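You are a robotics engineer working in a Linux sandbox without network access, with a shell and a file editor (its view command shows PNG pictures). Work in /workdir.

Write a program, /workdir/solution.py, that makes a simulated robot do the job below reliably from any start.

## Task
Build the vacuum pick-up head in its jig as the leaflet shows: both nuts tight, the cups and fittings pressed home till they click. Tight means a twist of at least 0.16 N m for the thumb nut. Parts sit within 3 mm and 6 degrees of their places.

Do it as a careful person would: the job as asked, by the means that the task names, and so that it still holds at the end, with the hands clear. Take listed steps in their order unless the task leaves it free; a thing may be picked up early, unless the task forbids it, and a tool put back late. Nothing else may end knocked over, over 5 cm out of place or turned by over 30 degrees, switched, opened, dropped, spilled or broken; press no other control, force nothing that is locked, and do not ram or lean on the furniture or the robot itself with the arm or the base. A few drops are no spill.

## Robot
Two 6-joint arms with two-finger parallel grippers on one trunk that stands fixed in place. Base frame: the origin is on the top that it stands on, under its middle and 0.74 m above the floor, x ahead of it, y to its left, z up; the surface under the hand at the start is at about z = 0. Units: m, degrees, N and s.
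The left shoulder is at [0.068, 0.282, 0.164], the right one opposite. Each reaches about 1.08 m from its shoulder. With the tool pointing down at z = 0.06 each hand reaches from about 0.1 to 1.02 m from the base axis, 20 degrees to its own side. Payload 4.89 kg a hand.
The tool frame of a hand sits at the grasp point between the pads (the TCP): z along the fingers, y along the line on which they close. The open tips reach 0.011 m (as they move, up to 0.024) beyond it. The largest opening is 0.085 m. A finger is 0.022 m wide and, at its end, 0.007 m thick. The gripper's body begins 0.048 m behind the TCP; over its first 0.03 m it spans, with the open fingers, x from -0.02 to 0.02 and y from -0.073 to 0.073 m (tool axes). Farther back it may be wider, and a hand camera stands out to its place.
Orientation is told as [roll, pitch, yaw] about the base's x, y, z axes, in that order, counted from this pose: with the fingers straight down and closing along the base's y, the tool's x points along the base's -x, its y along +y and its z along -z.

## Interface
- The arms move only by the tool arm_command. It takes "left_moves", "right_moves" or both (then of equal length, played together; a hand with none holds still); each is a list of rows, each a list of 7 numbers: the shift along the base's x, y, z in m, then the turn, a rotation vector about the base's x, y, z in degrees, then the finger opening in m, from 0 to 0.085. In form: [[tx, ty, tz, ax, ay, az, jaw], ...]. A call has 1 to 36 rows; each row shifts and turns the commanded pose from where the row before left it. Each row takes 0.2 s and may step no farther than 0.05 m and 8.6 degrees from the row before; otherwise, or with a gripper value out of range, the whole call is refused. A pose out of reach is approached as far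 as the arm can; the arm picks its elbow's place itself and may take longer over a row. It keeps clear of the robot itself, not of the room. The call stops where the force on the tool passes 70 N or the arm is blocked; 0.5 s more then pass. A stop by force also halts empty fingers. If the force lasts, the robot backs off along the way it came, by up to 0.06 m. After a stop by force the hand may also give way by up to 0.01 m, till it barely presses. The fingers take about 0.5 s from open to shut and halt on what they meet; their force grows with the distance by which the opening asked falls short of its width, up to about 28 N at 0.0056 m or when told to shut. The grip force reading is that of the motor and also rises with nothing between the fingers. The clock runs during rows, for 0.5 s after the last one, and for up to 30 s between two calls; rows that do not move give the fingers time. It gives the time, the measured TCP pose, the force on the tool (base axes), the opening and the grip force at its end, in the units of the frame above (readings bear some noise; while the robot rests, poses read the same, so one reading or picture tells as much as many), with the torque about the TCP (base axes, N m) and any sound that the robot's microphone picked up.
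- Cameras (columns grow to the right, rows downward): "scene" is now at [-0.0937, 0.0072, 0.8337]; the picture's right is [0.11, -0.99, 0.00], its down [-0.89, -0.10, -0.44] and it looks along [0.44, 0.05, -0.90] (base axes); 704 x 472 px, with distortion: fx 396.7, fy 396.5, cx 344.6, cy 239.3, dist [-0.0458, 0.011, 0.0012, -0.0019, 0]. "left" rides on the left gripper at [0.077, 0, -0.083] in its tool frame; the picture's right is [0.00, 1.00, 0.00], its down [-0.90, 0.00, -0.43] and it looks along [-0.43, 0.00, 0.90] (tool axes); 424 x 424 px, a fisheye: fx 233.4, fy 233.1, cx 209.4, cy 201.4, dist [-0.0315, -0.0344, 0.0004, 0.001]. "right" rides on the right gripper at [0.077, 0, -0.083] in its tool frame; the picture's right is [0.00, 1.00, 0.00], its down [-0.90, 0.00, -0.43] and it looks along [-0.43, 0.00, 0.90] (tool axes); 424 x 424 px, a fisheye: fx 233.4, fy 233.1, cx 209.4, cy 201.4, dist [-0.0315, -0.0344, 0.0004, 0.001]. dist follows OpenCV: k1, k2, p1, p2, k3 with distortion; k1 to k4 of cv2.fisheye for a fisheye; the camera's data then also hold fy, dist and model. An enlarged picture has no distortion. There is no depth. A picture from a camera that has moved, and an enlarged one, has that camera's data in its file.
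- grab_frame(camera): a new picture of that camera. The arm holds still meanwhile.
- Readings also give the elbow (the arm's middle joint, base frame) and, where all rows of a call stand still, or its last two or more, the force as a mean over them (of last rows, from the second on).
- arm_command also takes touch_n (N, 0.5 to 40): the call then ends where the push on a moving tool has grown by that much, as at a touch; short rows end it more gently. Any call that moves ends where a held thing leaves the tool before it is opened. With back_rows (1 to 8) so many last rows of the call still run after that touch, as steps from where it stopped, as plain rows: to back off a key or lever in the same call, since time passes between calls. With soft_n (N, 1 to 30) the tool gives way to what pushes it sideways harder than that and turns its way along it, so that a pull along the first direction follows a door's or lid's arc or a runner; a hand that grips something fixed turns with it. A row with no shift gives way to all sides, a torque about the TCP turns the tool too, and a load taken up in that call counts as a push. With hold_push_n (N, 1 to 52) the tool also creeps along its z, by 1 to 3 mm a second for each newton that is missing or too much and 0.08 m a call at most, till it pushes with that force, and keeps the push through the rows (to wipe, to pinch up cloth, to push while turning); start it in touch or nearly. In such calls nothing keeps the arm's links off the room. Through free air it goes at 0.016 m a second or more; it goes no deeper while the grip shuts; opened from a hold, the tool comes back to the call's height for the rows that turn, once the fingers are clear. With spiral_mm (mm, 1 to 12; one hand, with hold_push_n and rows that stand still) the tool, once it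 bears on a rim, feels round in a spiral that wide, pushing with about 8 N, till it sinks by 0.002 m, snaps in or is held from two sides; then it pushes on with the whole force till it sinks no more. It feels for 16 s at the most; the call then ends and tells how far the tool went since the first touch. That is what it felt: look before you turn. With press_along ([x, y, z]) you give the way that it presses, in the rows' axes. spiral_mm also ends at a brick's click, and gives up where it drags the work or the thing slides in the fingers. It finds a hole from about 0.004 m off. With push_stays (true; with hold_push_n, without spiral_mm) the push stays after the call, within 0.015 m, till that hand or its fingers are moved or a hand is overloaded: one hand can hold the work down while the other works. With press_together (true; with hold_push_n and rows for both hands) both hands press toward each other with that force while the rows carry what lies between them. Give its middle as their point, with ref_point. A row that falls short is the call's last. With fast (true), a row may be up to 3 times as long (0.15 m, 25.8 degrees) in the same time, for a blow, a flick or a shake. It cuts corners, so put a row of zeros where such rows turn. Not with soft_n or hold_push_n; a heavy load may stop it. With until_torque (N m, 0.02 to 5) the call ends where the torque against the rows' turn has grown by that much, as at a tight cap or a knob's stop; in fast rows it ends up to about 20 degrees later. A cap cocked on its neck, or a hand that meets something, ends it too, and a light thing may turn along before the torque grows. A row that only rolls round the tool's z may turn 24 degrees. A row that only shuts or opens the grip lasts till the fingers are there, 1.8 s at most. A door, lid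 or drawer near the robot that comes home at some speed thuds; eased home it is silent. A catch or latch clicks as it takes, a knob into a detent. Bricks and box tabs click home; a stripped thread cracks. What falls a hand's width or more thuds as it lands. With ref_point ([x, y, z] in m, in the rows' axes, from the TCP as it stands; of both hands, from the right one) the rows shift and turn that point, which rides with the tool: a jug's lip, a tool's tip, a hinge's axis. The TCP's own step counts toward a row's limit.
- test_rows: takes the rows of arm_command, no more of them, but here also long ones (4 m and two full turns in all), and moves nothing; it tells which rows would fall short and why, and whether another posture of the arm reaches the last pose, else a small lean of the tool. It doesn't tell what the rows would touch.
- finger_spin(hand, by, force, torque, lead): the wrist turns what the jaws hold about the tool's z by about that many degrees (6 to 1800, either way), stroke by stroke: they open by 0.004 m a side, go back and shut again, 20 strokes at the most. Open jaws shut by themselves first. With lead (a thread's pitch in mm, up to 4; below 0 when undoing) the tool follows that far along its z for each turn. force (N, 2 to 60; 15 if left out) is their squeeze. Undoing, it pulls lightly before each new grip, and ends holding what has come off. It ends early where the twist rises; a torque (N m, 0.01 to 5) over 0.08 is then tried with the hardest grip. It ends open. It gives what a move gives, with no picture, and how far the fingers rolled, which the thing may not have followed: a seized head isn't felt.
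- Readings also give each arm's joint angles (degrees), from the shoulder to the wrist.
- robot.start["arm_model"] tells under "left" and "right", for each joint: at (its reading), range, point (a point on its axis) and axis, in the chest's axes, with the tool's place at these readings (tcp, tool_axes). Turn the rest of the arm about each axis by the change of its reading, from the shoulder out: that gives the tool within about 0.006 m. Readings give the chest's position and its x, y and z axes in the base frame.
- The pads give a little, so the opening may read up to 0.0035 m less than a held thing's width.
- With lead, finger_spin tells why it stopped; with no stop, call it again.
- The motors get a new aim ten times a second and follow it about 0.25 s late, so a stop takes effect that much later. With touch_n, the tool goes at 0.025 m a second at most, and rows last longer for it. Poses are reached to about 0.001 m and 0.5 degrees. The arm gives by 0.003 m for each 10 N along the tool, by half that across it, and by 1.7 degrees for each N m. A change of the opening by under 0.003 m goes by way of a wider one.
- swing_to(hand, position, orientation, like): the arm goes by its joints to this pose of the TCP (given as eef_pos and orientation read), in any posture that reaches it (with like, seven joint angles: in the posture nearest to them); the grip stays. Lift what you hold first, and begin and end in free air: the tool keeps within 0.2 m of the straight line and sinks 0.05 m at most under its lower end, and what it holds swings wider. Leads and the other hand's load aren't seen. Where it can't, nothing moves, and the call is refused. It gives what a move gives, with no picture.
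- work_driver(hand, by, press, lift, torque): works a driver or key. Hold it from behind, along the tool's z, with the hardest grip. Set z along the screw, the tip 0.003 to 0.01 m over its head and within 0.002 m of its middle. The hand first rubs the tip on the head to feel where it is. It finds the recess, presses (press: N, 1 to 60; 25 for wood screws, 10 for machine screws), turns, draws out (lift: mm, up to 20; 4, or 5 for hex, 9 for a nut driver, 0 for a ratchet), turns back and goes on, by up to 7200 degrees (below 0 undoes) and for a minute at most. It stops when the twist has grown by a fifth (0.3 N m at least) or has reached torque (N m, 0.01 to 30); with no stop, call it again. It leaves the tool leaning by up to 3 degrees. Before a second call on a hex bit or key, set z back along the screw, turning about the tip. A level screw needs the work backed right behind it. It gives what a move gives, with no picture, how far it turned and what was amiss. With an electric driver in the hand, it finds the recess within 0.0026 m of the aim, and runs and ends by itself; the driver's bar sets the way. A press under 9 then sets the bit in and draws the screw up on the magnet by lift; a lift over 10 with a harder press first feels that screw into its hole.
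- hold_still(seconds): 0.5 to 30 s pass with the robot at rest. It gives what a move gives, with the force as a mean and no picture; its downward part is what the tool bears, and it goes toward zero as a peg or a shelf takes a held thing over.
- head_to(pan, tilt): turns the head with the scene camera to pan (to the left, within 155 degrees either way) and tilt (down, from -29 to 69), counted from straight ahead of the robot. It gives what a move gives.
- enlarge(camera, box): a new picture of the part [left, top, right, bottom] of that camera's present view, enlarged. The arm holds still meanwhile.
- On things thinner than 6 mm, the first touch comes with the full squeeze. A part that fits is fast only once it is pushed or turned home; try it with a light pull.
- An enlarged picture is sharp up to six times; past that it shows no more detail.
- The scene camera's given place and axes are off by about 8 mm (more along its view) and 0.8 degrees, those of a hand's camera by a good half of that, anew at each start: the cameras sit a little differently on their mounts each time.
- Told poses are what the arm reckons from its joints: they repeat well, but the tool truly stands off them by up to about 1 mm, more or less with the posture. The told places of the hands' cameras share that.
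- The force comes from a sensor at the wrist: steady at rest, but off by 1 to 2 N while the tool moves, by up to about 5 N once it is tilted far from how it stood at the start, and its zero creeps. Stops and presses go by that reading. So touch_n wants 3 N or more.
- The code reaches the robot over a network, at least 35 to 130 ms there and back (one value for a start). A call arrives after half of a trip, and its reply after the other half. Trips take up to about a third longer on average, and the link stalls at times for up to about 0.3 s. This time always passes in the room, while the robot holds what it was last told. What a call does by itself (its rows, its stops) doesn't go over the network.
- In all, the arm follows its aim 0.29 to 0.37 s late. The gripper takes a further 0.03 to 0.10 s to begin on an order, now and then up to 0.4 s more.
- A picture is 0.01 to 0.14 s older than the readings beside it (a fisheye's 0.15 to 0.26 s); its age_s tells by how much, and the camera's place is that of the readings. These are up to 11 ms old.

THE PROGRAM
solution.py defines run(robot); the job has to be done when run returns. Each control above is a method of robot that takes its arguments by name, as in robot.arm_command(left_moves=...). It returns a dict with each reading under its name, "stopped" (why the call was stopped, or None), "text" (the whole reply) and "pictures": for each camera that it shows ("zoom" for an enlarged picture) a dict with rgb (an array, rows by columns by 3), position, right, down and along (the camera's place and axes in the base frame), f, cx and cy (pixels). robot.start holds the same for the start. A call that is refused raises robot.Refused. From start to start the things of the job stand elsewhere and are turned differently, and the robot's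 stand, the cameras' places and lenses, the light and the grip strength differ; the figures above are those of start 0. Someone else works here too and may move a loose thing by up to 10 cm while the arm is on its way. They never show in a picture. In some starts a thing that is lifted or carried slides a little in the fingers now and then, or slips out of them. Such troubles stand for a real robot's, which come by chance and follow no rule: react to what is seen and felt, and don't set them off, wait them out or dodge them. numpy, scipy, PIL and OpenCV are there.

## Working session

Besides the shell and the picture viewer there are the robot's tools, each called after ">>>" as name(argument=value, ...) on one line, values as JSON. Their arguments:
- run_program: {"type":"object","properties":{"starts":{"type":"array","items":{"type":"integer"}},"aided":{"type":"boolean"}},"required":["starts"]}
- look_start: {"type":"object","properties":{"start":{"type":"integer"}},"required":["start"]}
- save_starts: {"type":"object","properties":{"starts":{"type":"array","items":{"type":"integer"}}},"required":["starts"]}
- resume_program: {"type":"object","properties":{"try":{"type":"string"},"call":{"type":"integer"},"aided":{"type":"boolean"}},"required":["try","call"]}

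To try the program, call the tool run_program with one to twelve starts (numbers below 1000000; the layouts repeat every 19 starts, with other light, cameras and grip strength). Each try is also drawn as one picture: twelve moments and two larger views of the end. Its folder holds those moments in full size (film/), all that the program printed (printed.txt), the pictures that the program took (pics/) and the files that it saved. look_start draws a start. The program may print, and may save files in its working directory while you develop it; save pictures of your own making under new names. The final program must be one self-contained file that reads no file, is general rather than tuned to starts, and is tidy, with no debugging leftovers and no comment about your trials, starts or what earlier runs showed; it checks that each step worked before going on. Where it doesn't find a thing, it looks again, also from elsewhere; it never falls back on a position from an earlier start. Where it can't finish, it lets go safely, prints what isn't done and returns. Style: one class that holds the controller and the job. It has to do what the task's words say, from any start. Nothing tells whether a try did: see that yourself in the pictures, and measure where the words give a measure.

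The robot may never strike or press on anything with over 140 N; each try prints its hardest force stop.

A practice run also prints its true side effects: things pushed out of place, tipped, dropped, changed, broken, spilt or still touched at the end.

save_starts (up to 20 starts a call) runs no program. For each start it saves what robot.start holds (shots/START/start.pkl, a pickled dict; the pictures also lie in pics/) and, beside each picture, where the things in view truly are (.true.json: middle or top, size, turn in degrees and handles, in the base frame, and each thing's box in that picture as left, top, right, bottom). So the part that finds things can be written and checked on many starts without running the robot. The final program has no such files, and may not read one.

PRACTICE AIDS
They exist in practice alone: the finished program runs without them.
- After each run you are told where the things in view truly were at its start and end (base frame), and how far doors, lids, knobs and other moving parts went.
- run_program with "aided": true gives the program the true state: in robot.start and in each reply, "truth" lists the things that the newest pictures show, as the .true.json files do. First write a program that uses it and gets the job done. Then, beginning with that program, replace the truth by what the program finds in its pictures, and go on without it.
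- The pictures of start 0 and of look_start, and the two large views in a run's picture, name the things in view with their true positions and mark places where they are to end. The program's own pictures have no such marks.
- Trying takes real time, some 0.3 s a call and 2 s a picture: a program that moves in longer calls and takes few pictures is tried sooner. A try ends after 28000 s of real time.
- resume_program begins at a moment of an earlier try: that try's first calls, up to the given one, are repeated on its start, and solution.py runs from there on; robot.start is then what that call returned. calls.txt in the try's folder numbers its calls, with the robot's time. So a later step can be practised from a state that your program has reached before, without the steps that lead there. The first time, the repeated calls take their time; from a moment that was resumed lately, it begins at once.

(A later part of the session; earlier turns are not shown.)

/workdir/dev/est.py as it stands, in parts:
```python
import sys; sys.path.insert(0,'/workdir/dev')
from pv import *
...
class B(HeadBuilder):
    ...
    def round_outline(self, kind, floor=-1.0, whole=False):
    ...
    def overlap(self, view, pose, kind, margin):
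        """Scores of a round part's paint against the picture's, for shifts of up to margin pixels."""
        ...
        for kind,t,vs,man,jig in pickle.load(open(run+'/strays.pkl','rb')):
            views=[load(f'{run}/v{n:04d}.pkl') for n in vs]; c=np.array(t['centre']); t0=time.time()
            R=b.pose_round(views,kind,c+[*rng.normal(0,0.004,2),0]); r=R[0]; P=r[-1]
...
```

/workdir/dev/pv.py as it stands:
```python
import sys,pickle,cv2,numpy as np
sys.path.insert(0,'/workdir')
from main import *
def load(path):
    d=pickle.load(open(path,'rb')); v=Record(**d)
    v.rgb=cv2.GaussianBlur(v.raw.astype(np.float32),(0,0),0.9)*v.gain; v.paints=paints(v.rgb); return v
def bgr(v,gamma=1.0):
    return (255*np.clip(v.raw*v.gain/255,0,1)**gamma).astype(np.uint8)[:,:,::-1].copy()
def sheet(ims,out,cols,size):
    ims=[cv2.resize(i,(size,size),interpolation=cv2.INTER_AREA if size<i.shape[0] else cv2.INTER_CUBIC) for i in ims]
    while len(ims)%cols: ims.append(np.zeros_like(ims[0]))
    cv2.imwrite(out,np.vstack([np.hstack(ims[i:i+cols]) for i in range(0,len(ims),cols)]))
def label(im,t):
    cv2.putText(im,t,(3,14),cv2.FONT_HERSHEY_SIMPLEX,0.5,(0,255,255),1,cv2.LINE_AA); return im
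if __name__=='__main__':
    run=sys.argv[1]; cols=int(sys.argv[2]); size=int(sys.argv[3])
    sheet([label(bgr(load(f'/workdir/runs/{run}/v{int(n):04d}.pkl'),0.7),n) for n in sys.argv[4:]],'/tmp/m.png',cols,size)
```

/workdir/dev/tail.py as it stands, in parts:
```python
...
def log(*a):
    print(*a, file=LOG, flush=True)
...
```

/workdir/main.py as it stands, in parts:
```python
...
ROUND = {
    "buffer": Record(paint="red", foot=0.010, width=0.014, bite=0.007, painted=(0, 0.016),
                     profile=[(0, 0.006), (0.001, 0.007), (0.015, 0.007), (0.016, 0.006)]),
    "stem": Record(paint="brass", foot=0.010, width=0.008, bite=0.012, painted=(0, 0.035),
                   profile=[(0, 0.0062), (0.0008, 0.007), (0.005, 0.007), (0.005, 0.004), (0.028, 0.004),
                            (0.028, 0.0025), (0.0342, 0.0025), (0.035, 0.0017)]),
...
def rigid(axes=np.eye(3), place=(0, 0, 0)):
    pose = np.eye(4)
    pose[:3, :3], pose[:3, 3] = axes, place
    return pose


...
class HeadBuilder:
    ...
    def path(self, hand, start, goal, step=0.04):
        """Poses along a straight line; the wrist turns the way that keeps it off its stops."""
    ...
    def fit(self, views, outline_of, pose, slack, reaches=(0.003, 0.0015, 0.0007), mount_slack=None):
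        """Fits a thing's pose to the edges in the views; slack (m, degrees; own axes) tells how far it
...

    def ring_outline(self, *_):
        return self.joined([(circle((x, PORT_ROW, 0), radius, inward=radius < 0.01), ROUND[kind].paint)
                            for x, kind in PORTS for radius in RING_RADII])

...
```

View /tmp/m.png

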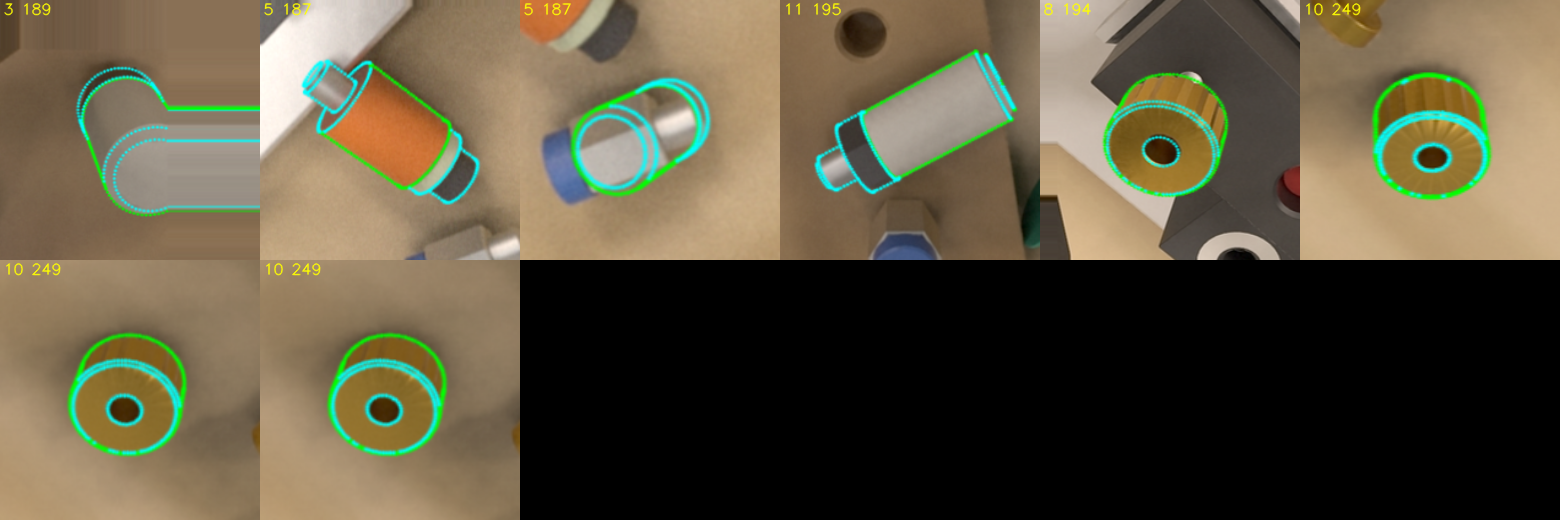

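```bash
cd /workdir; sed -n 60,85p runs/012_start4/log.txt | cut -c1-200; cat dev/x3.py; cat > dev/inhand.py <<'E'
import sys; sys.path.insert(0,'/workdir/dev')
from est import *
import re,glob,os
b=B()
def parse(p):
    m=re.match(r'\[(.*?)\] ypr\[(.*?)\]',p); t=np.array(m[1].split(),float)/1e3; a=np.array(m[2].split(),float)
    return rigid(Rotation.from_euler('ZYX',a,degrees=True).as_matrix(),t)
widths={k:ROUND[k].width for k in ROUND}
out=[]
for s in map(int,sys.argv[1:]):
    run=f'/workdir/runs/012_start{s}'; L=open(run+'/log.txt').read().split('\n')
    ns=sorted(int(f[-8:-4]) for f in glob.glob(run+'/v*.pkl'))
    for i,l in enumerate(L):
        m=re.match(r'\s+fit v\[(\d+)\] outline share (\S+) pose (.*) delta (.*)',l)
        if not m or 'ring_outline' not in L[i-1]: continue
        n=int(m[1]); P=parse(m[3])@np.linalg.inv(parse(m[4])); v=load(f'{run}/v{n:04d}.pkl')
        kind=max(ROUND,key=lambda k:b.overlap(v,P,k,0)[0,0])
        v0=load(f'{run}/v{ns[ns.index(n)-2]:04d}.pkl'); H=np.linalg.inv(v.tool)@P
        res=[]
        for w in (v0,v):
            P0=w.tool@H
            Q,sh=b.fit([w],b.round_outline(kind,(0.0145 if kind!='nut' else 0.001) if w is v0 else -1,True),P0,(0.003,0.0005,0.003,0,6,0),(0.002,0.001,0.0007))
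            d=np.linalg.inv(P0)@Q; res.append([*(d[:3,3]*1e3),Rotation.from_matrix(d[:3,:3]).as_rotvec(degrees=True)[1],sh])
        out.append((s,kind,n,res))
        print(s,kind,n,np.array(res[0])[:4],round(res[0][4],2),np.array(res[1])[:4],round(res[1][4],2))
pickle.dump(out,open(f'/tmp/ih{sys.argv[1]}.pkl','wb'))
E
(OMP_NUM_THREADS=1 python3 dev/inhand.py 1 2 3 4 > /tmp/o1 2>&1 &  OMP_NUM_THREADS=1 python3 dev/inhand.py 5 6 7 8 > /tmp/o2 2>&1; wait); cat /tmp/o1 /tmp/o2 | sort -k2,2 -s
```

```text
KEYS {'stopped in row 4 (right hand)': "the force on the tool changed by as much as was asked; the commanded pose now lies on the row's line, as far along as the tool got"}
#68 t123.4 arm_ r n1 j19  -> [226.5, -4.7, 64.5] [0.0, -0.1, -0.6] F[0.5, 0.1, -0.2] M[-0.04, 0.09, 0.0] w18.8 g0.0 
#69 t125.4 arm_ r n6 j19  -> [226.1, -4.7, 109.4] [0.0, -0.1, -0.6] F[-0.2, 0.5, -0.5] M[-0.09, -0.02, 0.01] w18.8 g0.1 
STEP buffer -0.02 0
#71 test every row is in reach
#72 t129.0 arm_ r n12 j26  -> [121.8, 187.1, 70.3] [0.1, 0.2, -0.1] F[0.3, 0.1, -0.3] M[-0.03, 0.04, 0.03] w25.7 g0.0 
   fit v[73] outline share 1.00 pose [121.3 188.7 10.0] ypr[0. 0. 0.] delta [0.0 0.0 0.0] ypr[0. 0. 0.]
#74 t130.5 arm_ r n3 j26  -> [121.7, 188.8, 67.5] [0.1, 0.2, -0.1] F[0.1, 0.1, 0.0] M[-0.03, 0.01, 0.03] w25.7 g0.1 
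#75 t133.1 arm_ r n9 j26 {'touch_n': 6} -> [121.8, 188.7, 41.5] [-0.3, -0.1, -0.1] F[0.4, 0.3, 0.2] M[-0.07, 0.05, 0.02] w25.7 g0.0 
#76 t134.2 arm_ r n1 j0  -> [121.8, 188.7, 41.4] [-0.3, -0.1, -0.1] F[0.3, 0.4, 0.1] M[-0.07, 0.06, 0.02] w13.9 g31.0 
#78 t136.1 arm_ r n5 j0  -> [121.6, 188.3, 53.4] [-0.3, -0.1, -0.1] F[0.2, 0.1, -0.3] M[-0.03, 0.04, 0.0] w13.9 g30.8 
#79 t137.5 arm_ r n3 j0  -> [121.7, 189.2, 90.9] [-0.3, -0.1, -0.1] F[0.4, -0.1, -0.8] M[-0.01, 0.07, 0.0] w13.9 g30.6 
#80 t141.7 arm_ r n17 j0  -> [226.0, -45.0, 85.6] [0.1, 0.0, -0.6] F[0.0, 0.1, -0.4] M[-0.03, 0.0, 0.02] w13.9 g30.4 
   fit v[81] ring_outline share 0.67 pose [225.4 -65.0 34.0] ypr[-90.5   0.    0. ] delta [0.2 0.0 0.0] ypr[0.3 0.  0. ]
   fit v[82] outline share 1.00 pose [225.3 -44.9 54.2] ypr[-0.6  0.   0.1] delta [-0.3 0.0 -0.0] ypr[-0.  0. -0.]
#83 t143.3 arm_ r n3 j0  -> [226.1, -44.8, 70.8] [0.1, 0.0, -0.6] F[0.2, 0.0, -0.5] M[-0.03, 0.03, 0.04] w13.9 g30.8 
#84 t144.7 arm_ r n3 j0  -> [226.0, -44.8, 68.3] [0.1, 0.0, -0.6] F[0.1, 0.2, -0.4] M[-0.04, 0.03, 0.02] w13.9 g31.2 
#85 t146.1 arm_ r n3 j0 {'touch_n': 6} -> [226.2, -45.3, 59.1] [-0.3, 0.0, -0.1] F[0.0, 1.2, 0.3] M[-0.01, 0.04, 0.02] w13.9 g30.9 
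#86 t147.8 arm_ r n1 j19  -> [226.2, -45.3, 59.1] [-0.4, 0.0, -0.1] F[0.4, 0.5, -0.1] M[-0.09, 0.05, 0.03] w18.5 g0.1 
#87 t149.8 arm_ r n6 j19  -> [226.0, -45.5, 104.1] [-0.4, 0.0, -0.1] F[0.2, 0.2, -0.3] M[-0.05, 0.03, 0.01] w18.5 g0.1 
STEP buffer 0.02 0
#89 test every row is in reach
#90 t153.8 arm_ r n14 j26  -> [142.8, 228.1, 70.1] [-0.1, 0.0, -0.1] F[0.1, 0.5, -0.1] M[-0.09, 0.02, 0.01] w26.4 g0.0 
   fit v[91] outline share 0.96 pose [142.2 229.6 10.0] ypr[0. 0. 0.] delta [-0.2 -0.0 0.0] ypr[0. 0. 0.]
#92 t155.3 arm_ r n3 j26  -> [141.8, 229.7, 67.1] [-0.1, 0.0, -0.1] F[0.3, 0.1, -0.6] M[-0.02, 0.05, 0.03] w26.4 g0.0 
#93 t157.9 arm_ r n9 j26 {'touch_n': 6} -> [141.8, 229.5, 40.8] [0.5, 0.0, -0.1] F[0.5, 0.1, -0.4] M[-0.01, 0.09, 0.02] w26.4 g0.2 
def experiment(b):
    for hand in SIDE: b.park(hand)
    b.survey()
    for kind, x, y in LEAFLET:
        for attempt in range(3):
            log('STEP',kind,x,attempt)
            try:
                if kind == "manifold": b.seat_manifold()
                else:
                    b.seat_cover() if kind == "cover" else b.seat_round(kind, x, y)
                    b.built.append((kind, level((x, y, SEAT[kind][1]))))
                break
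            except Setback as e:
                log('SETBACK',kind,e); print(kind,e)
                b.look(corners(b.pose()[:3,3]*[1,1,0]-(0.1,0.1,0),b.pose()[:3,3]*[1,1,0]+(0.1,0.1,0)))
                b.release(0.01); b.survey()
    b.move(raised(b.pose(), 0.1)); b.survey()
1 buffer 97 [-2.5  0.3  2.   0.9] 0.89 [-0.7  0.2  0.8 -0.2] 0.9
1 buffer 115 [-2.1  0.1  3.1  1.7] 0.74 [-0.2  0.1 -0.2 -0.1] 0.88
1 buffer 133 [-2.   0.   2.7  1.4] 0.75 [-0.5  0.   1.2 -0.1] 0.88
1 buffer 151 [-3.4  0.3  3.1  2.3] 0.86 [-1.   0.1  0.9  0.1] 0.88
2 buffer 65 [-3.   0.1  3.4  1.5] 0.76 [-1.  -0.   1.5 -0.2] 0.88
2 buffer 85 [-2.6  0.   2.9  1.4] 0.8 [-1.2 -0.   1.6  0.1] 0.89
2 buffer 130 [-3.7 -0.   5.3 -0.2] 0.86 [-3.8  0.   5.4 -0.1] 0.9
2 buffer 152 [-4.3  0.1  3.2  2.2] 0.87 [-1.5 -0.1  0.9  0.5] 0.92
3 buffer 66 [-3.8  0.   3.4  3.4] 0.76 [ 0.2 -0.1 -0.5  0.3] 0.89
3 buffer 86 [-3.3  0.1  3.1  3. ] 0.78 [ 0.3 -0.  -0.4  0. ] 0.88
3 buffer 106 [-1.9 -0.1  2.6  2.3] 0.79 [ 0.7 -0.1  0.2  0.2] 0.87
3 buffer 126 [-3.8  0.   3.6  3.4] 0.76 [ 0.2 -0.1 -0.3  0. ] 0.9
4 buffer 64 [-2.9 -0.1  3.3  2.5] 0.83 [ 0.5  0.  -0.2 -0. ] 0.87
4 buffer 82 [-1.7 -0.1  1.6  1. ] 0.78 [-0.5 -0.   0.3  0.2] 0.88
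4 buffer 100 [-2.7 -0.   2.7  2.2] 0.79 [-0.4  0.   0.6  0.2] 0.84
4 buffer 118 [-2.7  0.1  3.   2.1] 0.87 [-0.2  0.1  0.6 -0.2] 0.85
5 buffer 64 [-3.6  0.3  3.8  2.7] 0.92 [-1.1  0.2  1.6 -0.1] 0.93
5 buffer 82 [-3.7  0.2  4.   2.2] 0.94 [-1.1  0.1  1.4 -0.4] 0.9
5 buffer 102 [-3.5  0.2  4.   2.5] 0.91 [-0.8  0.1  1.4 -0.3] 0.91
5 buffer 122 [-1.5  0.3  2.2  0.6] 0.82 [-0.9  0.3  1.7  0. ] 0.87
6 buffer 63 [-1.6  0.3  2.2  0.9] 0.78 [-0.7  0.2  1.   0.1] 0.88
6 buffer 81 [-1.8  0.2  2.2  1.2] 0.74 [-0.6  0.2  1.1 -0.1] 0.9
6 buffer 99 [-1.   0.2  1.   0.3] 0.86 [-1.4  0.3  1.7  0.1] 0.88
6 buffer 119 [-3.3  0.2  3.4  2.3] 0.87 [-0.4  0.2  1.   0.2] 0.91
7 buffer 114 [-4.  -0.2  4.   3.1] 0.86 [-1.   0.1  1.1  0.2] 0.93
8 buffer 66 [-2.9 -0.1  3.4  1.8] 0.77 [-0.8 -0.2  1.4  0.1] 0.88
8 buffer 86 [-0.7 -0.1  1.1  0.1] 0.82 [-0.8 -0.1  1.2  0.1] 0.89
8 buffer 106 [-1.9 -0.   2.3  1.3] 0.77 [-0.6 -0.1  1.1  0.1] 0.88
8 buffer 126 [-2.4  0.   3.   1.9] 0.8 [-0.3 -0.1  1.   0.1] 0.88
1 cup 412 [-1.5  0.   2.6 -0.7] 0.89 [-0.7 -0.   2.1 -1.8] 0.6
1 cup 433 [-3.1  0.1  3.3  0.8] 0.93 [-0.9  0.  -0.2 -1.9] 0.69
1 cup 454 [-3.2  0.2  4.   1.1] 0.92 [-1.1  0.   2.6 -2.1] 0.7
1 cup 473 [-3.4  0.1  4.1  0.1] 0.92 [-0.7 -0.   2.  -2.1] 0.62
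3 cup 385 [-2.7 -0.1  3.3 -0.5] 0.94 [-0.9 -0.2  3.  -2.1] 0.69
3 cup 404 [-3.1 -0.2  3.4  1.5] 0.91 [-0.7 -0.2  1.7 -1.9] 0.71
3 cup 425 [-2.9 -0.1  3.4  1. ] 0.9 [-0.6 -0.1  1.8 -2.2] 0.72
3 cup 444 [-3.4 -0.   4.2  0.4] 0.85 [-1.  -0.1  2.1 -1.9] 0.71
4 cup 399 [-2.4  0.3  2.6  1.2] 0.92 [ 0.   0.2  1.  -2. ] 0.58
4 cup 420 [-3.4  0.2  2.5  1.7] 0.84 [-0.2  0.2 -0.1 -0.9] 0.71
4 cup 446 [-1.6 -0.1  1.7  0.2] 0.66 [-0.2  0.2  0.9 -1.9] 0.69
4 cup 467 [-2.8  0.3  3.3  1.3] 0.84 [-1.   0.3  2.1 -1.8] 0.72
5 cup 399 [-2.5 -0.   3.3 -0.1] 0.88 [-2.   0.1  3.4 -2.2] 0.67
5 cup 420 [-3.  -0.   4.1  0.9] 0.89 [-2.   0.1  3.9 -2.6] 0.63
5 cup 442 [-4.1  0.1  3.8 -0.1] 0.85 [-1.2  0.2  1.4 -2.3] 0.68
5 cup 463 [-3.7  0.2  4.3  0.3] 0.83 [-0.7  0.2  2.  -2.1] 0.64
8 cup 392 [-3.5 -0.2  4.5  0.4] 0.92 [-0.9 -0.   2.4 -1.8] 0.72
8 cup 414 [-3.3 -0.1  4.1  1.3] 0.92 [-0.9 -0.   2.4 -1.8] 0.63
8 cup 436 [-2.8 -0.1  3.   0.6] 0.9 [-1.  -0.   2.  -2.4] 0.84
8 cup 457 [-3.3 -0.1  3.9  1.1] 0.9 [-0.8 -0.1  2.1 -1.9] 0.64
1 fitting 329 [ 0.7 -0.3  0.5 -1.2] 0.75 [-0.5 -0.4  1.2  0.1] 0.66
1 fitting 349 [ 0.2 -0.1 -1.5  3.4] 0.7 [-0.6 -0.1  0.6  0.5] 0.65
3 fitting 307 [ 1.4 -0.2 -0.7 -2.2] 0.59 [-0.8 -0.2 -0.1 -0.1] 0.62
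3 fitting 326 [ 1.4 -0.3 -1.1 -1.7] 0.71 [-0.7 -0.3  0.3  0.4] 0.73
4 fitting 315 [ 2.5 -0.  -2.1 -1.4] 0.66 [ 0.2  0.1 -0.3  0.4] 0.64
4 fitting 336 [-0.1  0.2 -1.7  3.8] 0.67 [ 0.4  0.2 -1.   0.3] 0.62
5 fitting 314 [ 1.5  0.2 -0.8 -1.2] 0.64 [-0.4  0.2  0.8 -0. ] 0.68
5 fitting 335 [ 1.3  0.2 -0.6 -1.3] 0.64 [-0.3  0.2  0.7 -0.2] 0.7
6 fitting 309 [-1.3  0.2  0.   4.3] 0.68 [-0.2  0.1  0.6 -0.2] 0.66
8 fitting 308 [ 0.8  0.  -0.3 -0.7] 0.69 [-0.8  0.   1.   0.4] 0.76
8 fitting 328 [ 0.5 -0.1  0.1 -0.8] 0.71 [-0.7 -0.1  1.1  0.1] 0.74
1 nut 265 [ 0.6 -0.  -0.7 -0.1] 0.73 [ 1.   0.2 -0.8 -1.8] 0.64
1 nut 287 [ 0.9  0.  -1.  -3.2] 0.66 [-0.   0.1 -0.5  0.6] 0.67
3 nut 242 [ 2.  -0.3 -1.9 -3.5] 0.64 [ 1.5 -0.1 -1.7 -1.1] 0.68
3 nut 264 [ 1.5 -0.  -1.6 -1.8] 0.68 [ 0.9 -0.1 -1.2  0.3] 0.68
4 nut 249 [ 1.4  0.  -1.3 -3.2] 0.63 [ 0.6 -0.  -0.9  0.3] 0.68
4 nut 271 [ 1.8  0.2 -1.5 -1.9] 0.68 [ 1.4  0.1 -1.2 -1.1] 0.67
5 nut 232 [ 1.2 -0.  -0.4 -3.9] 0.67 [ 0.6  0.  -0.3 -0.7] 0.7
5 nut 254 [ 0.5  0.  -0.1 -2.7] 0.65 [-0.3  0.1  0.3  0.5] 0.64
6 nut 241 [ 0.4  0.3 -0.6 -0.6] 0.76 [ 0.4  0.2 -0.6 -0.9] 0.67
6 nut 265 [ 0.2  0.3 -0.4 -3.3] 0.68 [-0.4  0.2 -0.3 -0.1] 0.73
8 nut 242 [ 2.  -0.1 -1.  -1.4] 0.74 [ 1.7 -0.2 -0.6 -1.5] 0.67
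8 nut 264 [-0.3 -0.  -1.  -2.2] 0.66 [-1.2 -0.1 -0.3  0.3] 0.73
1 sensor 368 [-0.7 -0.3 -2.2  4.3] 0.74 [ 1.  -0.2 -2.4  2.1] 0.71
3 sensor 345 [ 0.6  0.1 -2.8  2.7] 0.72 [ 1.   0.2 -3.1  2.4] 0.74
4 sensor 357 [-0.4  0.1 -2.9  3.7] 0.83 [ 1.3  0.2 -3.8  2. ] 0.72
5 sensor 356 [-0.2  0.4 -2.6  3.5] 0.75 [ 1.1  0.4 -2.9  1.9] 0.7
8 sensor 350 [-0.6  0.1 -1.7  3.7] 0.75 [ 1.3  0.2 -2.7  2.1] 0.69
1 silencer 389 [ 0.1 -0.1  0.6 -1.3] 0.77 [ 0.6 -0.2 -1.6  1.3] 0.72
3 silencer 364 [ 0.2 -0.1  0.3 -0.8] 0.73 [-0.1  0.   0.9 -0.8] 0.66
4 silencer 378 [ 0.9  0.4 -0.7 -1.4] 0.69 [ 1.   0.1 -1.  -1.1] 0.69
5 silencer 378 [ 0.2  0.3  0.5 -1.5] 0.71 [ 0.3  0.2  0.3 -1.2] 0.73
8 silencer 371 [ 0.1 -0.   0.5 -1.1] 0.75 [ 0.4  0.  -1.3  1.2] 0.71
1 stem 169 [-3.6  0.2  1.4  4.5] 0.67 [ 0.7  0.1 -0.2 -0.3] 0.74
1 stem 189 [-4.2  0.2  1.7  4.9] 0.73 [ 0.6  0.  -0.7  0.3] 0.75
1 stem 207 [-4.1  0.2  1.8  4.2] 0.72 [ 0.1  0.1  0.4 -0.7] 0.74
1 stem 227 [-4.1  0.3  2.   3.9] 0.58 [ 0.8  0.  -0.6 -0.3] 0.73
2 stem 172 [-4.4 -0.   2.   5. ] 0.72 [-0.2 -0.1  1.1 -0.9] 0.62
2 stem 192 [-4.5 -0.   2.2  4.3] 0.66 [ 1.1 -0.2 -1.2  0.3] 0.68
2 stem 212 [-4.7 -0.1  2.4  4.6] 0.74 [ 1.8 -0.4 -2.6  1.8] 0.73
3 stem 146 [-3.7 -0.   1.   4.1] 0.61 [ 1.1 -0.1 -1.5 -0.1] 0.67
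3 stem 167 [-3.5 -0.1  0.8  4.3] 0.74 [ 0.9 -0.1 -0.7 -0.9] 0.77
3 stem 187 [-1.1 -0.1 -0.   1.5] 0.65 [ 1.9 -0.1 -2.  -0.1] 0.71
3 stem 207 [ 0.2 -0.2 -1.4  0.9] 0.58 [ 1.9 -0.2 -2.9  0.5] 0.76
4 stem 136 [-3.6  0.1  1.1  4.5] 0.73 [ 0.5  0.1  0.2 -1. ] 0.67
4 stem 154 [-3.9  0.1  1.8  4.3] 0.68 [ 1.3  0.1 -1.   0. ] 0.65
4 stem 172 [-3.4  0.   1.7  4.2] 0.72 [ 1.1  0.  -0.1 -0.7] 0.63
4 stem 213 [-2.4 -0.1  4.8 -1.1] 0.69 [-1.1 -0.   2.9 -0. ] 0.65
5 stem 140 [-0.4  0.1  1.8 -1.3] 0.77 [ 0.2  0.2  0.9 -0.8] 0.77
5 stem 158 [-4.6  0.2  2.   4.9] 0.8 [-0.2  0.2  0.5 -0.5] 0.79
5 stem 176 [-3.8  0.3  1.7  4.3] 0.77 [ 0.1  0.2  0.6 -0.9] 0.75
5 stem 196 [-0.3  0.1  1.5 -1.3] 0.76 [ 0.3  0.2  0.6 -0.7] 0.74
6 stem 139 [-4.   0.3  1.2  5.5] 0.65 [ 2.7  0.2 -3.7  1.5] 0.72
6 stem 159 [-4.5  0.5  3.   3.6] 0.64 [0.  0.3 0.4 1.1] 0.66
6 stem 179 [-3.9  0.2  1.   5.2] 0.62 [ 1.8  0.3 -3.3  2. ] 0.76
6 stem 203 [-2.2  0.3 -1.8 10.3] 0.59 [ 1.1  0.3 -1.4  1.6] 0.76
8 stem 146 [-4.2 -0.1  1.7  4.8] 0.79 [ 0.  -0.1  0.7 -0.7] 0.75
8 stem 166 [-4.4  0.   2.3  4.4] 0.76 [-0.1 -0.1  1.  -1. ] 0.78
8 stem 186 [-0.3 -0.   1.9 -1.3] 0.74 [ 0.9 -0.2  0.1 -0.2] 0.75
8 stem 206 [-4.1 -0.1  1.7  4.6] 0.73 [ 0.4 -0.2  0.1 -0.5] 0.76
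```

```bash
cd /workdir; for s in 3 5 11; do grep -A4 "touch_n': 6" runs/013_start$s/log.txt | grep "n1 j0" | awk '{print $(NF-1)}' | tr '\n' ' '; echo; done; grep -n "STEP nut -0.1" -A28 runs/012_start4/log.txt | cut -c1-330 | tail -16;  grep -n "STEP fitting -0.054" -A40 runs/012_start4/log.txt | cut -c1-260 | tail -12; grep -h -i "left the tool" runs/012*/log.txt | cut -c1-250
```

```text
w58.0 w16.0 w16.0 w17.6 w15.7 w20.3 w20.3 w20.3 w20.3 
w58.0 w16.0 w17.5 w16.0 w20.8 w20.4 w20.4 w20.8 
w58.0 w15.7 w15.7 w17.7 w15.7 w20.9 w20.3 w20.3 w21.2 
233-#251 t396.8 arm_ r n3 j0  -> [225.2, 34.8, 79.5] [0.3, 0.0, -0.3] F[0.0, 0.5, -1.0] M[-0.11, 0.0, 0.04] w20.5 g30.6 
234-#252 t398.2 arm_ r n4 j0 {'touch_n': 4} -> [225.4, 34.8, 73.5] [0.2, 0.0, -0.4] F[0.5, 1.0, 0.6] M[-0.17, 0.03, 0.05] w20.5 g31.0 stopped in row 4 (right hand): TOUCH
235-#253 t449.5 fing r n1 j0 {'hand': 'right', 'by': 720, 'lead': 1.0, 'torque': 0.25} -> [224.8, 35.0, 70.8] [-0.4, 0.0, -0.2] F[0.3, 0.8, -0.6] M[-0.14, 0.03, 0.02] w31.7 g0.2  fingers rolled: 720.0 strokes: 6
236-KEYS {'strokes': 6, 'fingers rolled': 720.0}
237-#254 t500.3 fing r n1 j0 {'hand': 'right', 'by': 720, 'lead': 1.0, 'torque': 0.25} -> [225.7, 35.5, 68.0] [-0.3, 0.1, 0.0] F[0.3, 0.7, -0.9] M[-0.12, 0.05, 0.01] w31.7 g0.1  fingers rolled: 720.0 strokes: 6
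238-#255 t551.4 fing r n1 j0 {'hand': 'right', 'by': 720, 'lead': 1.0, 'torque': 0.25} -> [225.3, 35.3, 65.4] [-0.3, 0.2, 0.6] F[0.2, 1.0, -0.7] M[-0.15, 0.02, 0.02] w31.7 g0.2  fingers rolled: 720.0 strokes: 6
239-#256 t563.5 fing r n1 j0 {'hand': 'right', 'by': 720, 'lead': 1.0, 'torque': 0.25} -> [225.3, 35.4, 65.3] [-0.2, -0.2, -25.4] F[-0.1, 0.4, -0.4] M[-0.08, -0.01, 0.02] w31.7 g0.0 the twist at the wrist rose to the torque asked for fingers rolled: 17.0 strokes: 2 stopped: the twist at the wrist rose to the torque asked for
240-#257 t564.7 arm_ r n1 j37  -> [225.3, 35.4, 65.3] [-0.2, -0.2, -25.4] F[-0.3, 0.6, -0.3] M[-0.11, -0.04, 0.02] w36.3 g0.1 
241-#258 t566.7 arm_ r n6 j37  -> [225.4, 35.4, 110.8] [-0.2, -0.2, -25.4] F[0.1, 0.6, -0.7] M[-0.11, 0.02, 0.0] w36.3 g0.0 
242-STEP nut 0.1 0
243-#260 test every row is in reach
244-#261 t569.9 arm_ r n11 j34  -> [370.3, -22.4, 58.8] [-0.3, 0.0, 0.1] F[0.0, 0.6, -0.2] M[-0.12, 0.02, 0.04] w34.3 g0.1 
245-   fit v[262] outline share 0.87 pose [369.6 -23.9 -0.0] ypr[0. 0. 0.] delta [-0.2 0.0 0.0] ypr[0. 0. 0.]
246-#263 t571.4 arm_ r n3 j34  -> [369.3, -23.3, 55.9] [0.3, 0.0, 0.1] F[-0.3, 0.7, -0.3] M[-0.12, -0.05, 0.03] w34.3 g0.0 
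247-#264 t574.2 arm_ r n10 j34 {'touch_n': 6} -> [369.5, -25.0, 27.8] [0.3, 0.1, 0.1] F[0.0, 0.9, -0.2] M[-0.16, 0.0, 0.02] w34.3 g0.1 
248-#265 t575.4 arm_ r n1 j0  -> [369.6, -25.0, 27.9] [-0.3, 0.0, 0.1] F[-0.3, 0.6, 0.2] M[-0.16, -0.07, 0.03] w20.5 g31.3 
293-#317 t826.4 arm_ l n3 j0  -> [254.0, -11.4, 77.2] [-0.2, 0.2, -0.2] F[-0.9, 0.1, -0.2] M[-0.02, -0.14, 0.03] w15.8 g30.7 
294-#318 t827.7 arm_ l n5 j0 {'touch_n': 6} -> [253.7, -11.5, 73.2] [-0.2, 0.2, -0.2] F[-1.4, 0.0, 1.2] M[-0.04, -0.08, 0.01] w15.8 g30.8 stopped in row 4 (left hand): TOUCH
295-KEYS {'stopped in row 4 (left hand)': "the force on the tool changed by as much as was asked; the commanded pose now lies on the row's line, as far along as the tool got"}
296-#319 t829.8 arm_ l n7 j0 {'touch_n': 25} -> [253.9, -11.4, 65.6] [0.3, 0.0, 0.3] F[-1.9, 0.5, 0.7] M[-0.05, -0.21, 0.03] w15.8 g31.7 stopped in row 7 (left hand): TOUCH heard: snap
297-KEYS {'stopped in row 7 (left hand)': "the force on the tool changed by as much as was asked; the commanded pose now lies on the row's line, as far along as the tool got", 'heard': 'snap'}
298-#320 t831.0 arm_ l n1 j21  -> [253.9, -11.4, 65.5] [0.3, 0.0, 0.3] F[-0.9, 0.1, 0.2] M[-0.03, -0.13, 0.03] w20.8 g0.1 
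299-#321 t833.0 arm_ l n6 j21  -> [253.8, -11.6, 110.4] [0.3, 0.0, 0.3] F[-0.5, 0.2, -0.4] M[-0.05, -0.08, -0.01] w20.8 g0.1 
300-STEP fitting -0.018 0
301-#323 test every row is in reach
302-#324 t840.3 arm_ l n31 j26  -> [239.3, -376.2, 80.3] [-0.1, 0.0, 167.5] F[-0.6, 0.3, 0.2] M[-0.06, -0.1, 0.01] w25.7 g0.1 
303-   fit v[325] outline share 0.93 pose [234.1 -378.1 6.0] ypr[167.7   0.    0. ] delta [0.2 0.1 0.0] ypr[-0.  0.  0.]
304-#326 t841.9 arm_ l n3 j26  -> [234.3, -378.4, 79.5] [-0.1, 0.0, 168.0] F[-0.2, 0.1, -0.2] M[-0.02, -0.03, 0.02] w25.7 g0.0 
#103 t164.4 arm_ r n28 j0  -> [233.8, 234.2, 92.5] [-0.1, -0.4, 105.7] F[0.0, -0.1, 0.4] M[0.02, -0.03, 0.01] w0.0 g34.4 stopped in row 13 (right hand): the held thing left the tool; the commanded pose is now the measured one
KEYS {'stopped in row 13 (right hand)': 'the held thing left the tool; the commanded pose is now the measured one'}
#188 t292.0 arm_ r n21 j0  -> [215.5, 106.9, 111.4] [0.5, 0.0, -0.4] F[0.1, 1.3, -0.6] M[-0.17, 0.01, 0.02] w0.0 g24.7 stopped in row 10 (right hand): the held thing left the tool; the commanded pose is now the measured one
KEYS {'stopped in row 10 (right hand)': 'the held thing left the tool; the commanded pose is now the measured one'}
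#328 t806.6 arm_ l n16 j0  -> [219.7, -44.0, 117.5] [-0.5, 0.1, -9.9] F[-0.9, -1.0, 0.4] M[0.09, -0.11, 0.01] w0.0 g36.3 stopped in row 10 (left hand): the held thing left the tool; the commanded pose is now the measured one
KEYS {'stopped in row 10 (left hand)': 'the held thing left the tool; the commanded pose is now the measured one'}
#40 t79.7 arm_ r n4 j0  -> [429.6, 239.4, 87.1] [-0.2, -0.1, 91.1] F[0.0, -0.1, -0.2] M[0.02, 0.0, -0.01] w0.0 g25.4 stopped in row 4 (right hand): the held thing left the tool; the commanded pose is now the measured one
KEYS {'stopped in row 4 (right hand)': 'the held thing left the tool; the commanded pose is now the measured one'}
```

```bash
cd /workdir; grep -h -B1 -A1 "touch_n': 25" runs/012_start[1358]/log.txt | grep touch_n | cut -c1-230 | sed 's/arm_ //; s/M\[[^]]*\]//' | head -44
```

```text
#333 t862.8 l n5 j0 {'touch_n': 25} -> [256.0, 38.0, 59.5] [0.3, 0.0, -0.5] F[-1.3, 4.9, 20.1]  w15.6 g24.6 
#353 t898.3 l n5 j0 {'touch_n': 25} -> [254.5, 2.1, 66.1] [-0.1, -0.1, 0.0] F[2.7, 0.0, -1.4]  w16.1 g24.8 stopped in row 5 (left hand): TOUCH
#371 t924.7 l n5 j0 {'touch_n': 6} -> [254.2, -34.0, 67.7] [0.0, -0.1, -0.5] F[1.5, 1.0, 1.5]  w17.5 g24.8 stopped in row 5 (left hand): TOUCH heard: snap
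#372 t926.6 l n5 j0 {'touch_n': 25} -> [254.4, -34.1, 66.5] [0.1, -0.3, 0.1] F[2.6, 0.4, -1.2]  w17.5 g24.6 stopped in row 5 (left hand): TOUCH
#392 t953.6 l n6 j0 {'touch_n': 6} -> [254.1, -70.0, 69.9] [0.1, 0.1, 0.1] F[1.8, 0.4, 1.9]  w15.6 g25.2 stopped in row 6 (left hand): TOUCH heard: snap
#393 t955.4 l n5 j0 {'touch_n': 25} -> [254.0, -70.0, 69.5] [0.0, -0.1, -0.4] F[1.8, 0.3, 0.5]  w15.6 g24.5 stopped in row 5 (left hand): TOUCH
#415 t994.8 l n5 j0 {'touch_n': 6} -> [225.7, 44.3, 87.2] [-0.4, -0.1, -0.3] F[1.6, 0.0, 2.3]  w20.9 g24.5 stopped in row 5 (left hand): TOUCH heard: snap
#416 t996.7 l n5 j0 {'touch_n': 25} -> [225.9, 43.6, 86.5] [0.0, -0.1, -0.3] F[2.7, -1.0, 1.3]  w20.9 g25.5 stopped in row 5 (left hand): TOUCH
#436 t1024.5 l n5 j0 {'touch_n': 6} -> [226.0, 3.4, 89.6] [-0.1, -0.1, 0.1] F[2.0, 0.3, 2.1]  w20.4 g25.2 stopped in row 5 (left hand): TOUCH heard: snap
#437 t1026.3 l n5 j0 {'touch_n': 25} -> [226.1, 3.1, 88.5] [-0.1, -0.2, -0.4] F[2.1, 0.8, 0.7]  w20.4 g24.6 stopped in row 5 (left hand): TOUCH
#457 t1053.7 l n5 j0 {'touch_n': 6} -> [225.3, -36.4, 87.5] [-0.2, 0.1, 0.0] F[2.5, 1.6, 2.7]  w20.4 g24.8 stopped in row 5 (left hand): TOUCH heard: snap
#458 t1055.7 l n5 j0 {'touch_n': 25} -> [225.3, -36.9, 86.7] [-0.3, -0.2, 0.0] F[4.2, 1.2, 2.5]  w20.4 g24.4 stopped in row 5 (left hand): TOUCH
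#476 t1085.1 l n5 j0 {'touch_n': 6} -> [225.1, -76.4, 87.0] [-0.2, 0.1, 0.1] F[1.7, 0.5, 2.1]  w20.4 g24.8 stopped in row 5 (left hand): TOUCH heard: snap
#477 t1087.0 l n5 j0 {'touch_n': 25} -> [226.4, -77.0, 86.5] [-0.1, -0.5, -0.3] F[2.4, 0.3, 3.4]  w20.4 g25.1 stopped in row 5 (left hand): TOUCH
#311 t800.0 l n7 j0 {'touch_n': 25} -> [254.1, 88.1, 66.6] [0.0, -0.3, -0.2] F[0.1, 1.8, 0.7]  w15.7 g39.7 stopped in row 7 (left hand): TOUCH heard: snap
#330 t826.8 l n5 j0 {'touch_n': 25} -> [253.7, 52.1, 66.6] [-0.1, -0.2, 0.1] F[0.3, 1.4, 1.0]  w15.7 g38.3 stopped in row 5 (left hand): TOUCH
#348 t852.4 l n5 j0 {'touch_n': 6} -> [253.5, 16.2, 73.7] [0.2, -0.1, -0.4] F[-0.5, 0.8, -0.5]  w17.6 g38.5 stopped in row 5 (left hand): TOUCH
#349 t854.5 l n7 j0 {'touch_n': 25} -> [253.6, 16.3, 68.0] [-0.3, -0.2, -0.5] F[-0.1, 1.3, 0.7]  w17.6 g39.2 stopped in row 7 (left hand): TOUCH heard: snap
#367 t878.7 l n5 j0 {'touch_n': 6} -> [254.0, -20.4, 75.7] [-0.2, 0.1, -0.3] F[0.2, 1.9, -0.6]  w15.7 g39.0 stopped in row 4 (left hand): TOUCH
#368 t880.8 l n7 j0 {'touch_n': 25} -> [253.9, -19.8, 70.3] [-0.1, -0.2, -0.3] F[0.3, 0.9, 0.9]  w15.7 g38.9 stopped in row 7 (left hand): TOUCH heard: snap
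#388 t918.1 l n5 j0 {'touch_n': 6} -> [224.4, 93.9, 87.5] [0.0, 0.1, -0.2] F[0.1, 1.0, 1.5]  w20.3 g38.9 stopped in row 5 (left hand): TOUCH heard: snap
#389 t920.0 l n5 j0 {'touch_n': 25} -> [224.5, 93.8, 87.4] [0.0, -0.1, -0.2] F[0.0, 0.9, 2.3]  w20.3 g39.1 stopped in row 5 (left hand): TOUCH
#407 t945.5 l n5 j0 {'touch_n': 6} -> [224.5, 54.0, 88.9] [-0.1, -0.1, -0.4] F[1.0, 1.9, 1.3]  w20.3 g38.8 stopped in row 5 (left hand): TOUCH heard: snap
#408 t947.3 l n5 j0 {'touch_n': 25} -> [224.7, 53.6, 88.8] [0.0, -0.1, 0.0] F[0.8, 1.1, 1.9]  w20.3 g38.4 stopped in row 5 (left hand): TOUCH
#428 t974.4 l n5 j0 {'touch_n': 6} -> [224.4, 13.5, 88.2] [0.2, -0.1, 0.4] F[0.2, 1.2, 1.2]  w20.3 g38.6 stopped in row 5 (left hand): TOUCH heard: snap
#429 t976.1 l n5 j0 {'touch_n': 25} -> [224.7, 13.4, 88.0] [0.1, 0.1, 0.4] F[0.6, 1.1, 1.9]  w20.3 g39.2 stopped in row 5 (left hand): TOUCH
#447 t1003.7 l n5 j0 {'touch_n': 6} -> [225.1, -25.9, 88.4] [-0.3, 0.2, -0.1] F[0.3, 1.5, 1.7]  w20.3 g38.5 stopped in row 5 (left hand): TOUCH heard: snap
#448 t1005.5 l n5 j0 {'touch_n': 25} -> [225.0, -26.4, 88.3] [0.1, -0.1, -0.1] F[0.5, 1.4, 1.8]  w20.3 g39.2 stopped in row 5 (left hand): TOUCH
#318 t830.5 l n5 j0 {'touch_n': 25} -> [254.2, 89.1, 65.5] [0.2, -0.2, 0.4] F[1.6, 0.6, -1.3]  w16.0 g34.9 stopped in row 5 (left hand): TOUCH
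#338 t857.6 l n6 j0 {'touch_n': 6} -> [254.0, 53.0, 73.8] [0.2, 0.0, 0.2] F[0.1, -0.1, -0.3]  w16.0 g35.5 stopped in row 5 (left hand): TOUCH
#339 t859.8 l n7 j0 {'touch_n': 25} -> [254.1, 53.4, 66.2] [-0.3, -0.1, 0.2] F[0.5, 0.6, -0.3]  w16.0 g34.9 stopped in row 7 (left hand): TOUCH heard: snap
#359 t892.2 l n5 j0 {'touch_n': 6} -> [253.7, 17.5, 67.9] [0.1, -0.1, 0.7] F[0.4, 0.3, 0.3]  w17.5 g34.9 stopped in row 5 (left hand): TOUCH heard: snap
#360 t893.9 l n5 j0 {'touch_n': 25} -> [253.8, 17.6, 67.9] [-0.2, 0.3, 0.6] F[0.3, 0.1, 0.6]  w17.5 g34.4 stopped in row 5 (left hand): TOUCH
#382 t924.4 l n5 j0 {'touch_n': 25} -> [255.6, -18.4, 70.5] [0.0, -0.2, 0.1] F[0.5, 0.9, 1.0]  w16.0 g35.3 stopped in row 5 (left hand): TOUCH
#402 t952.9 l n5 j0 {'touch_n': 6} -> [224.8, 94.9, 87.3] [-0.1, 0.0, 0.5] F[-0.1, -2.2, 1.1]  w20.8 g35.1 stopped in row 5 (left hand): TOUCH heard: snap
#403 t954.7 l n5 j0 {'touch_n': 25} -> [225.7, 95.4, 87.0] [-0.1, 0.1, 0.0] F[-0.2, 0.2, 1.9]  w20.4 g34.3 stopped in row 5 (left hand): TOUCH
#425 t985.9 l n5 j0 {'touch_n': 25} -> [225.4, 54.9, 86.7] [0.3, -0.1, 0.0] F[0.3, 0.5, 2.1]  w20.4 g34.7 stopped in row 5 (left hand): TOUCH
#445 t1016.2 l n5 j0 {'touch_n': 6} -> [224.3, 15.2, 88.7] [-0.1, -0.2, 0.2] F[0.6, 0.9, 1.2]  w20.4 g34.9 stopped in row 5 (left hand): TOUCH heard: snap
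#446 t1018.1 l n5 j0 {'touch_n': 25} -> [224.3, 15.1, 88.1] [-0.1, -0.3, 0.3] F[0.5, 1.0, 1.1]  w20.4 g35.4 stopped in row 5 (left hand): TOUCH
#466 t1051.3 l n5 j0 {'touch_n': 6} -> [225.0, -24.8, 87.9] [0.1, 0.0, 0.4] F[0.3, 1.7, 1.1]  w20.8 g35.3 stopped in row 5 (left hand): TOUCH heard: snap
#467 t1053.2 l n5 j0 {'touch_n': 25} -> [224.9, -25.3, 87.7] [0.1, -0.2, 0.0] F[0.6, 1.0, 1.5]  w20.8 g34.6 stopped in row 5 (left hand): TOUCH
#312 t811.8 l n7 j0 {'touch_n': 25} -> [255.3, 88.9, 60.0] [-0.1, -0.2, -0.4] F[-0.7, 2.7, 17.1]  w16.0 g31.2  heard: snap
#332 t840.7 l n5 j0 {'touch_n': 25} -> [255.5, 53.2, 60.6] [-0.1, -0.1, -0.3] F[-2.5, 2.9, 16.9]  w16.0 g30.8 
#354 t876.8 l n5 j0 {'touch_n': 25} -> [254.2, 17.3, 63.2] [-0.1, -0.1, -0.2] F[-0.5, 0.1, 0.7]  w17.7 g30.3 stopped in row 5 (left hand): TOUCH
```

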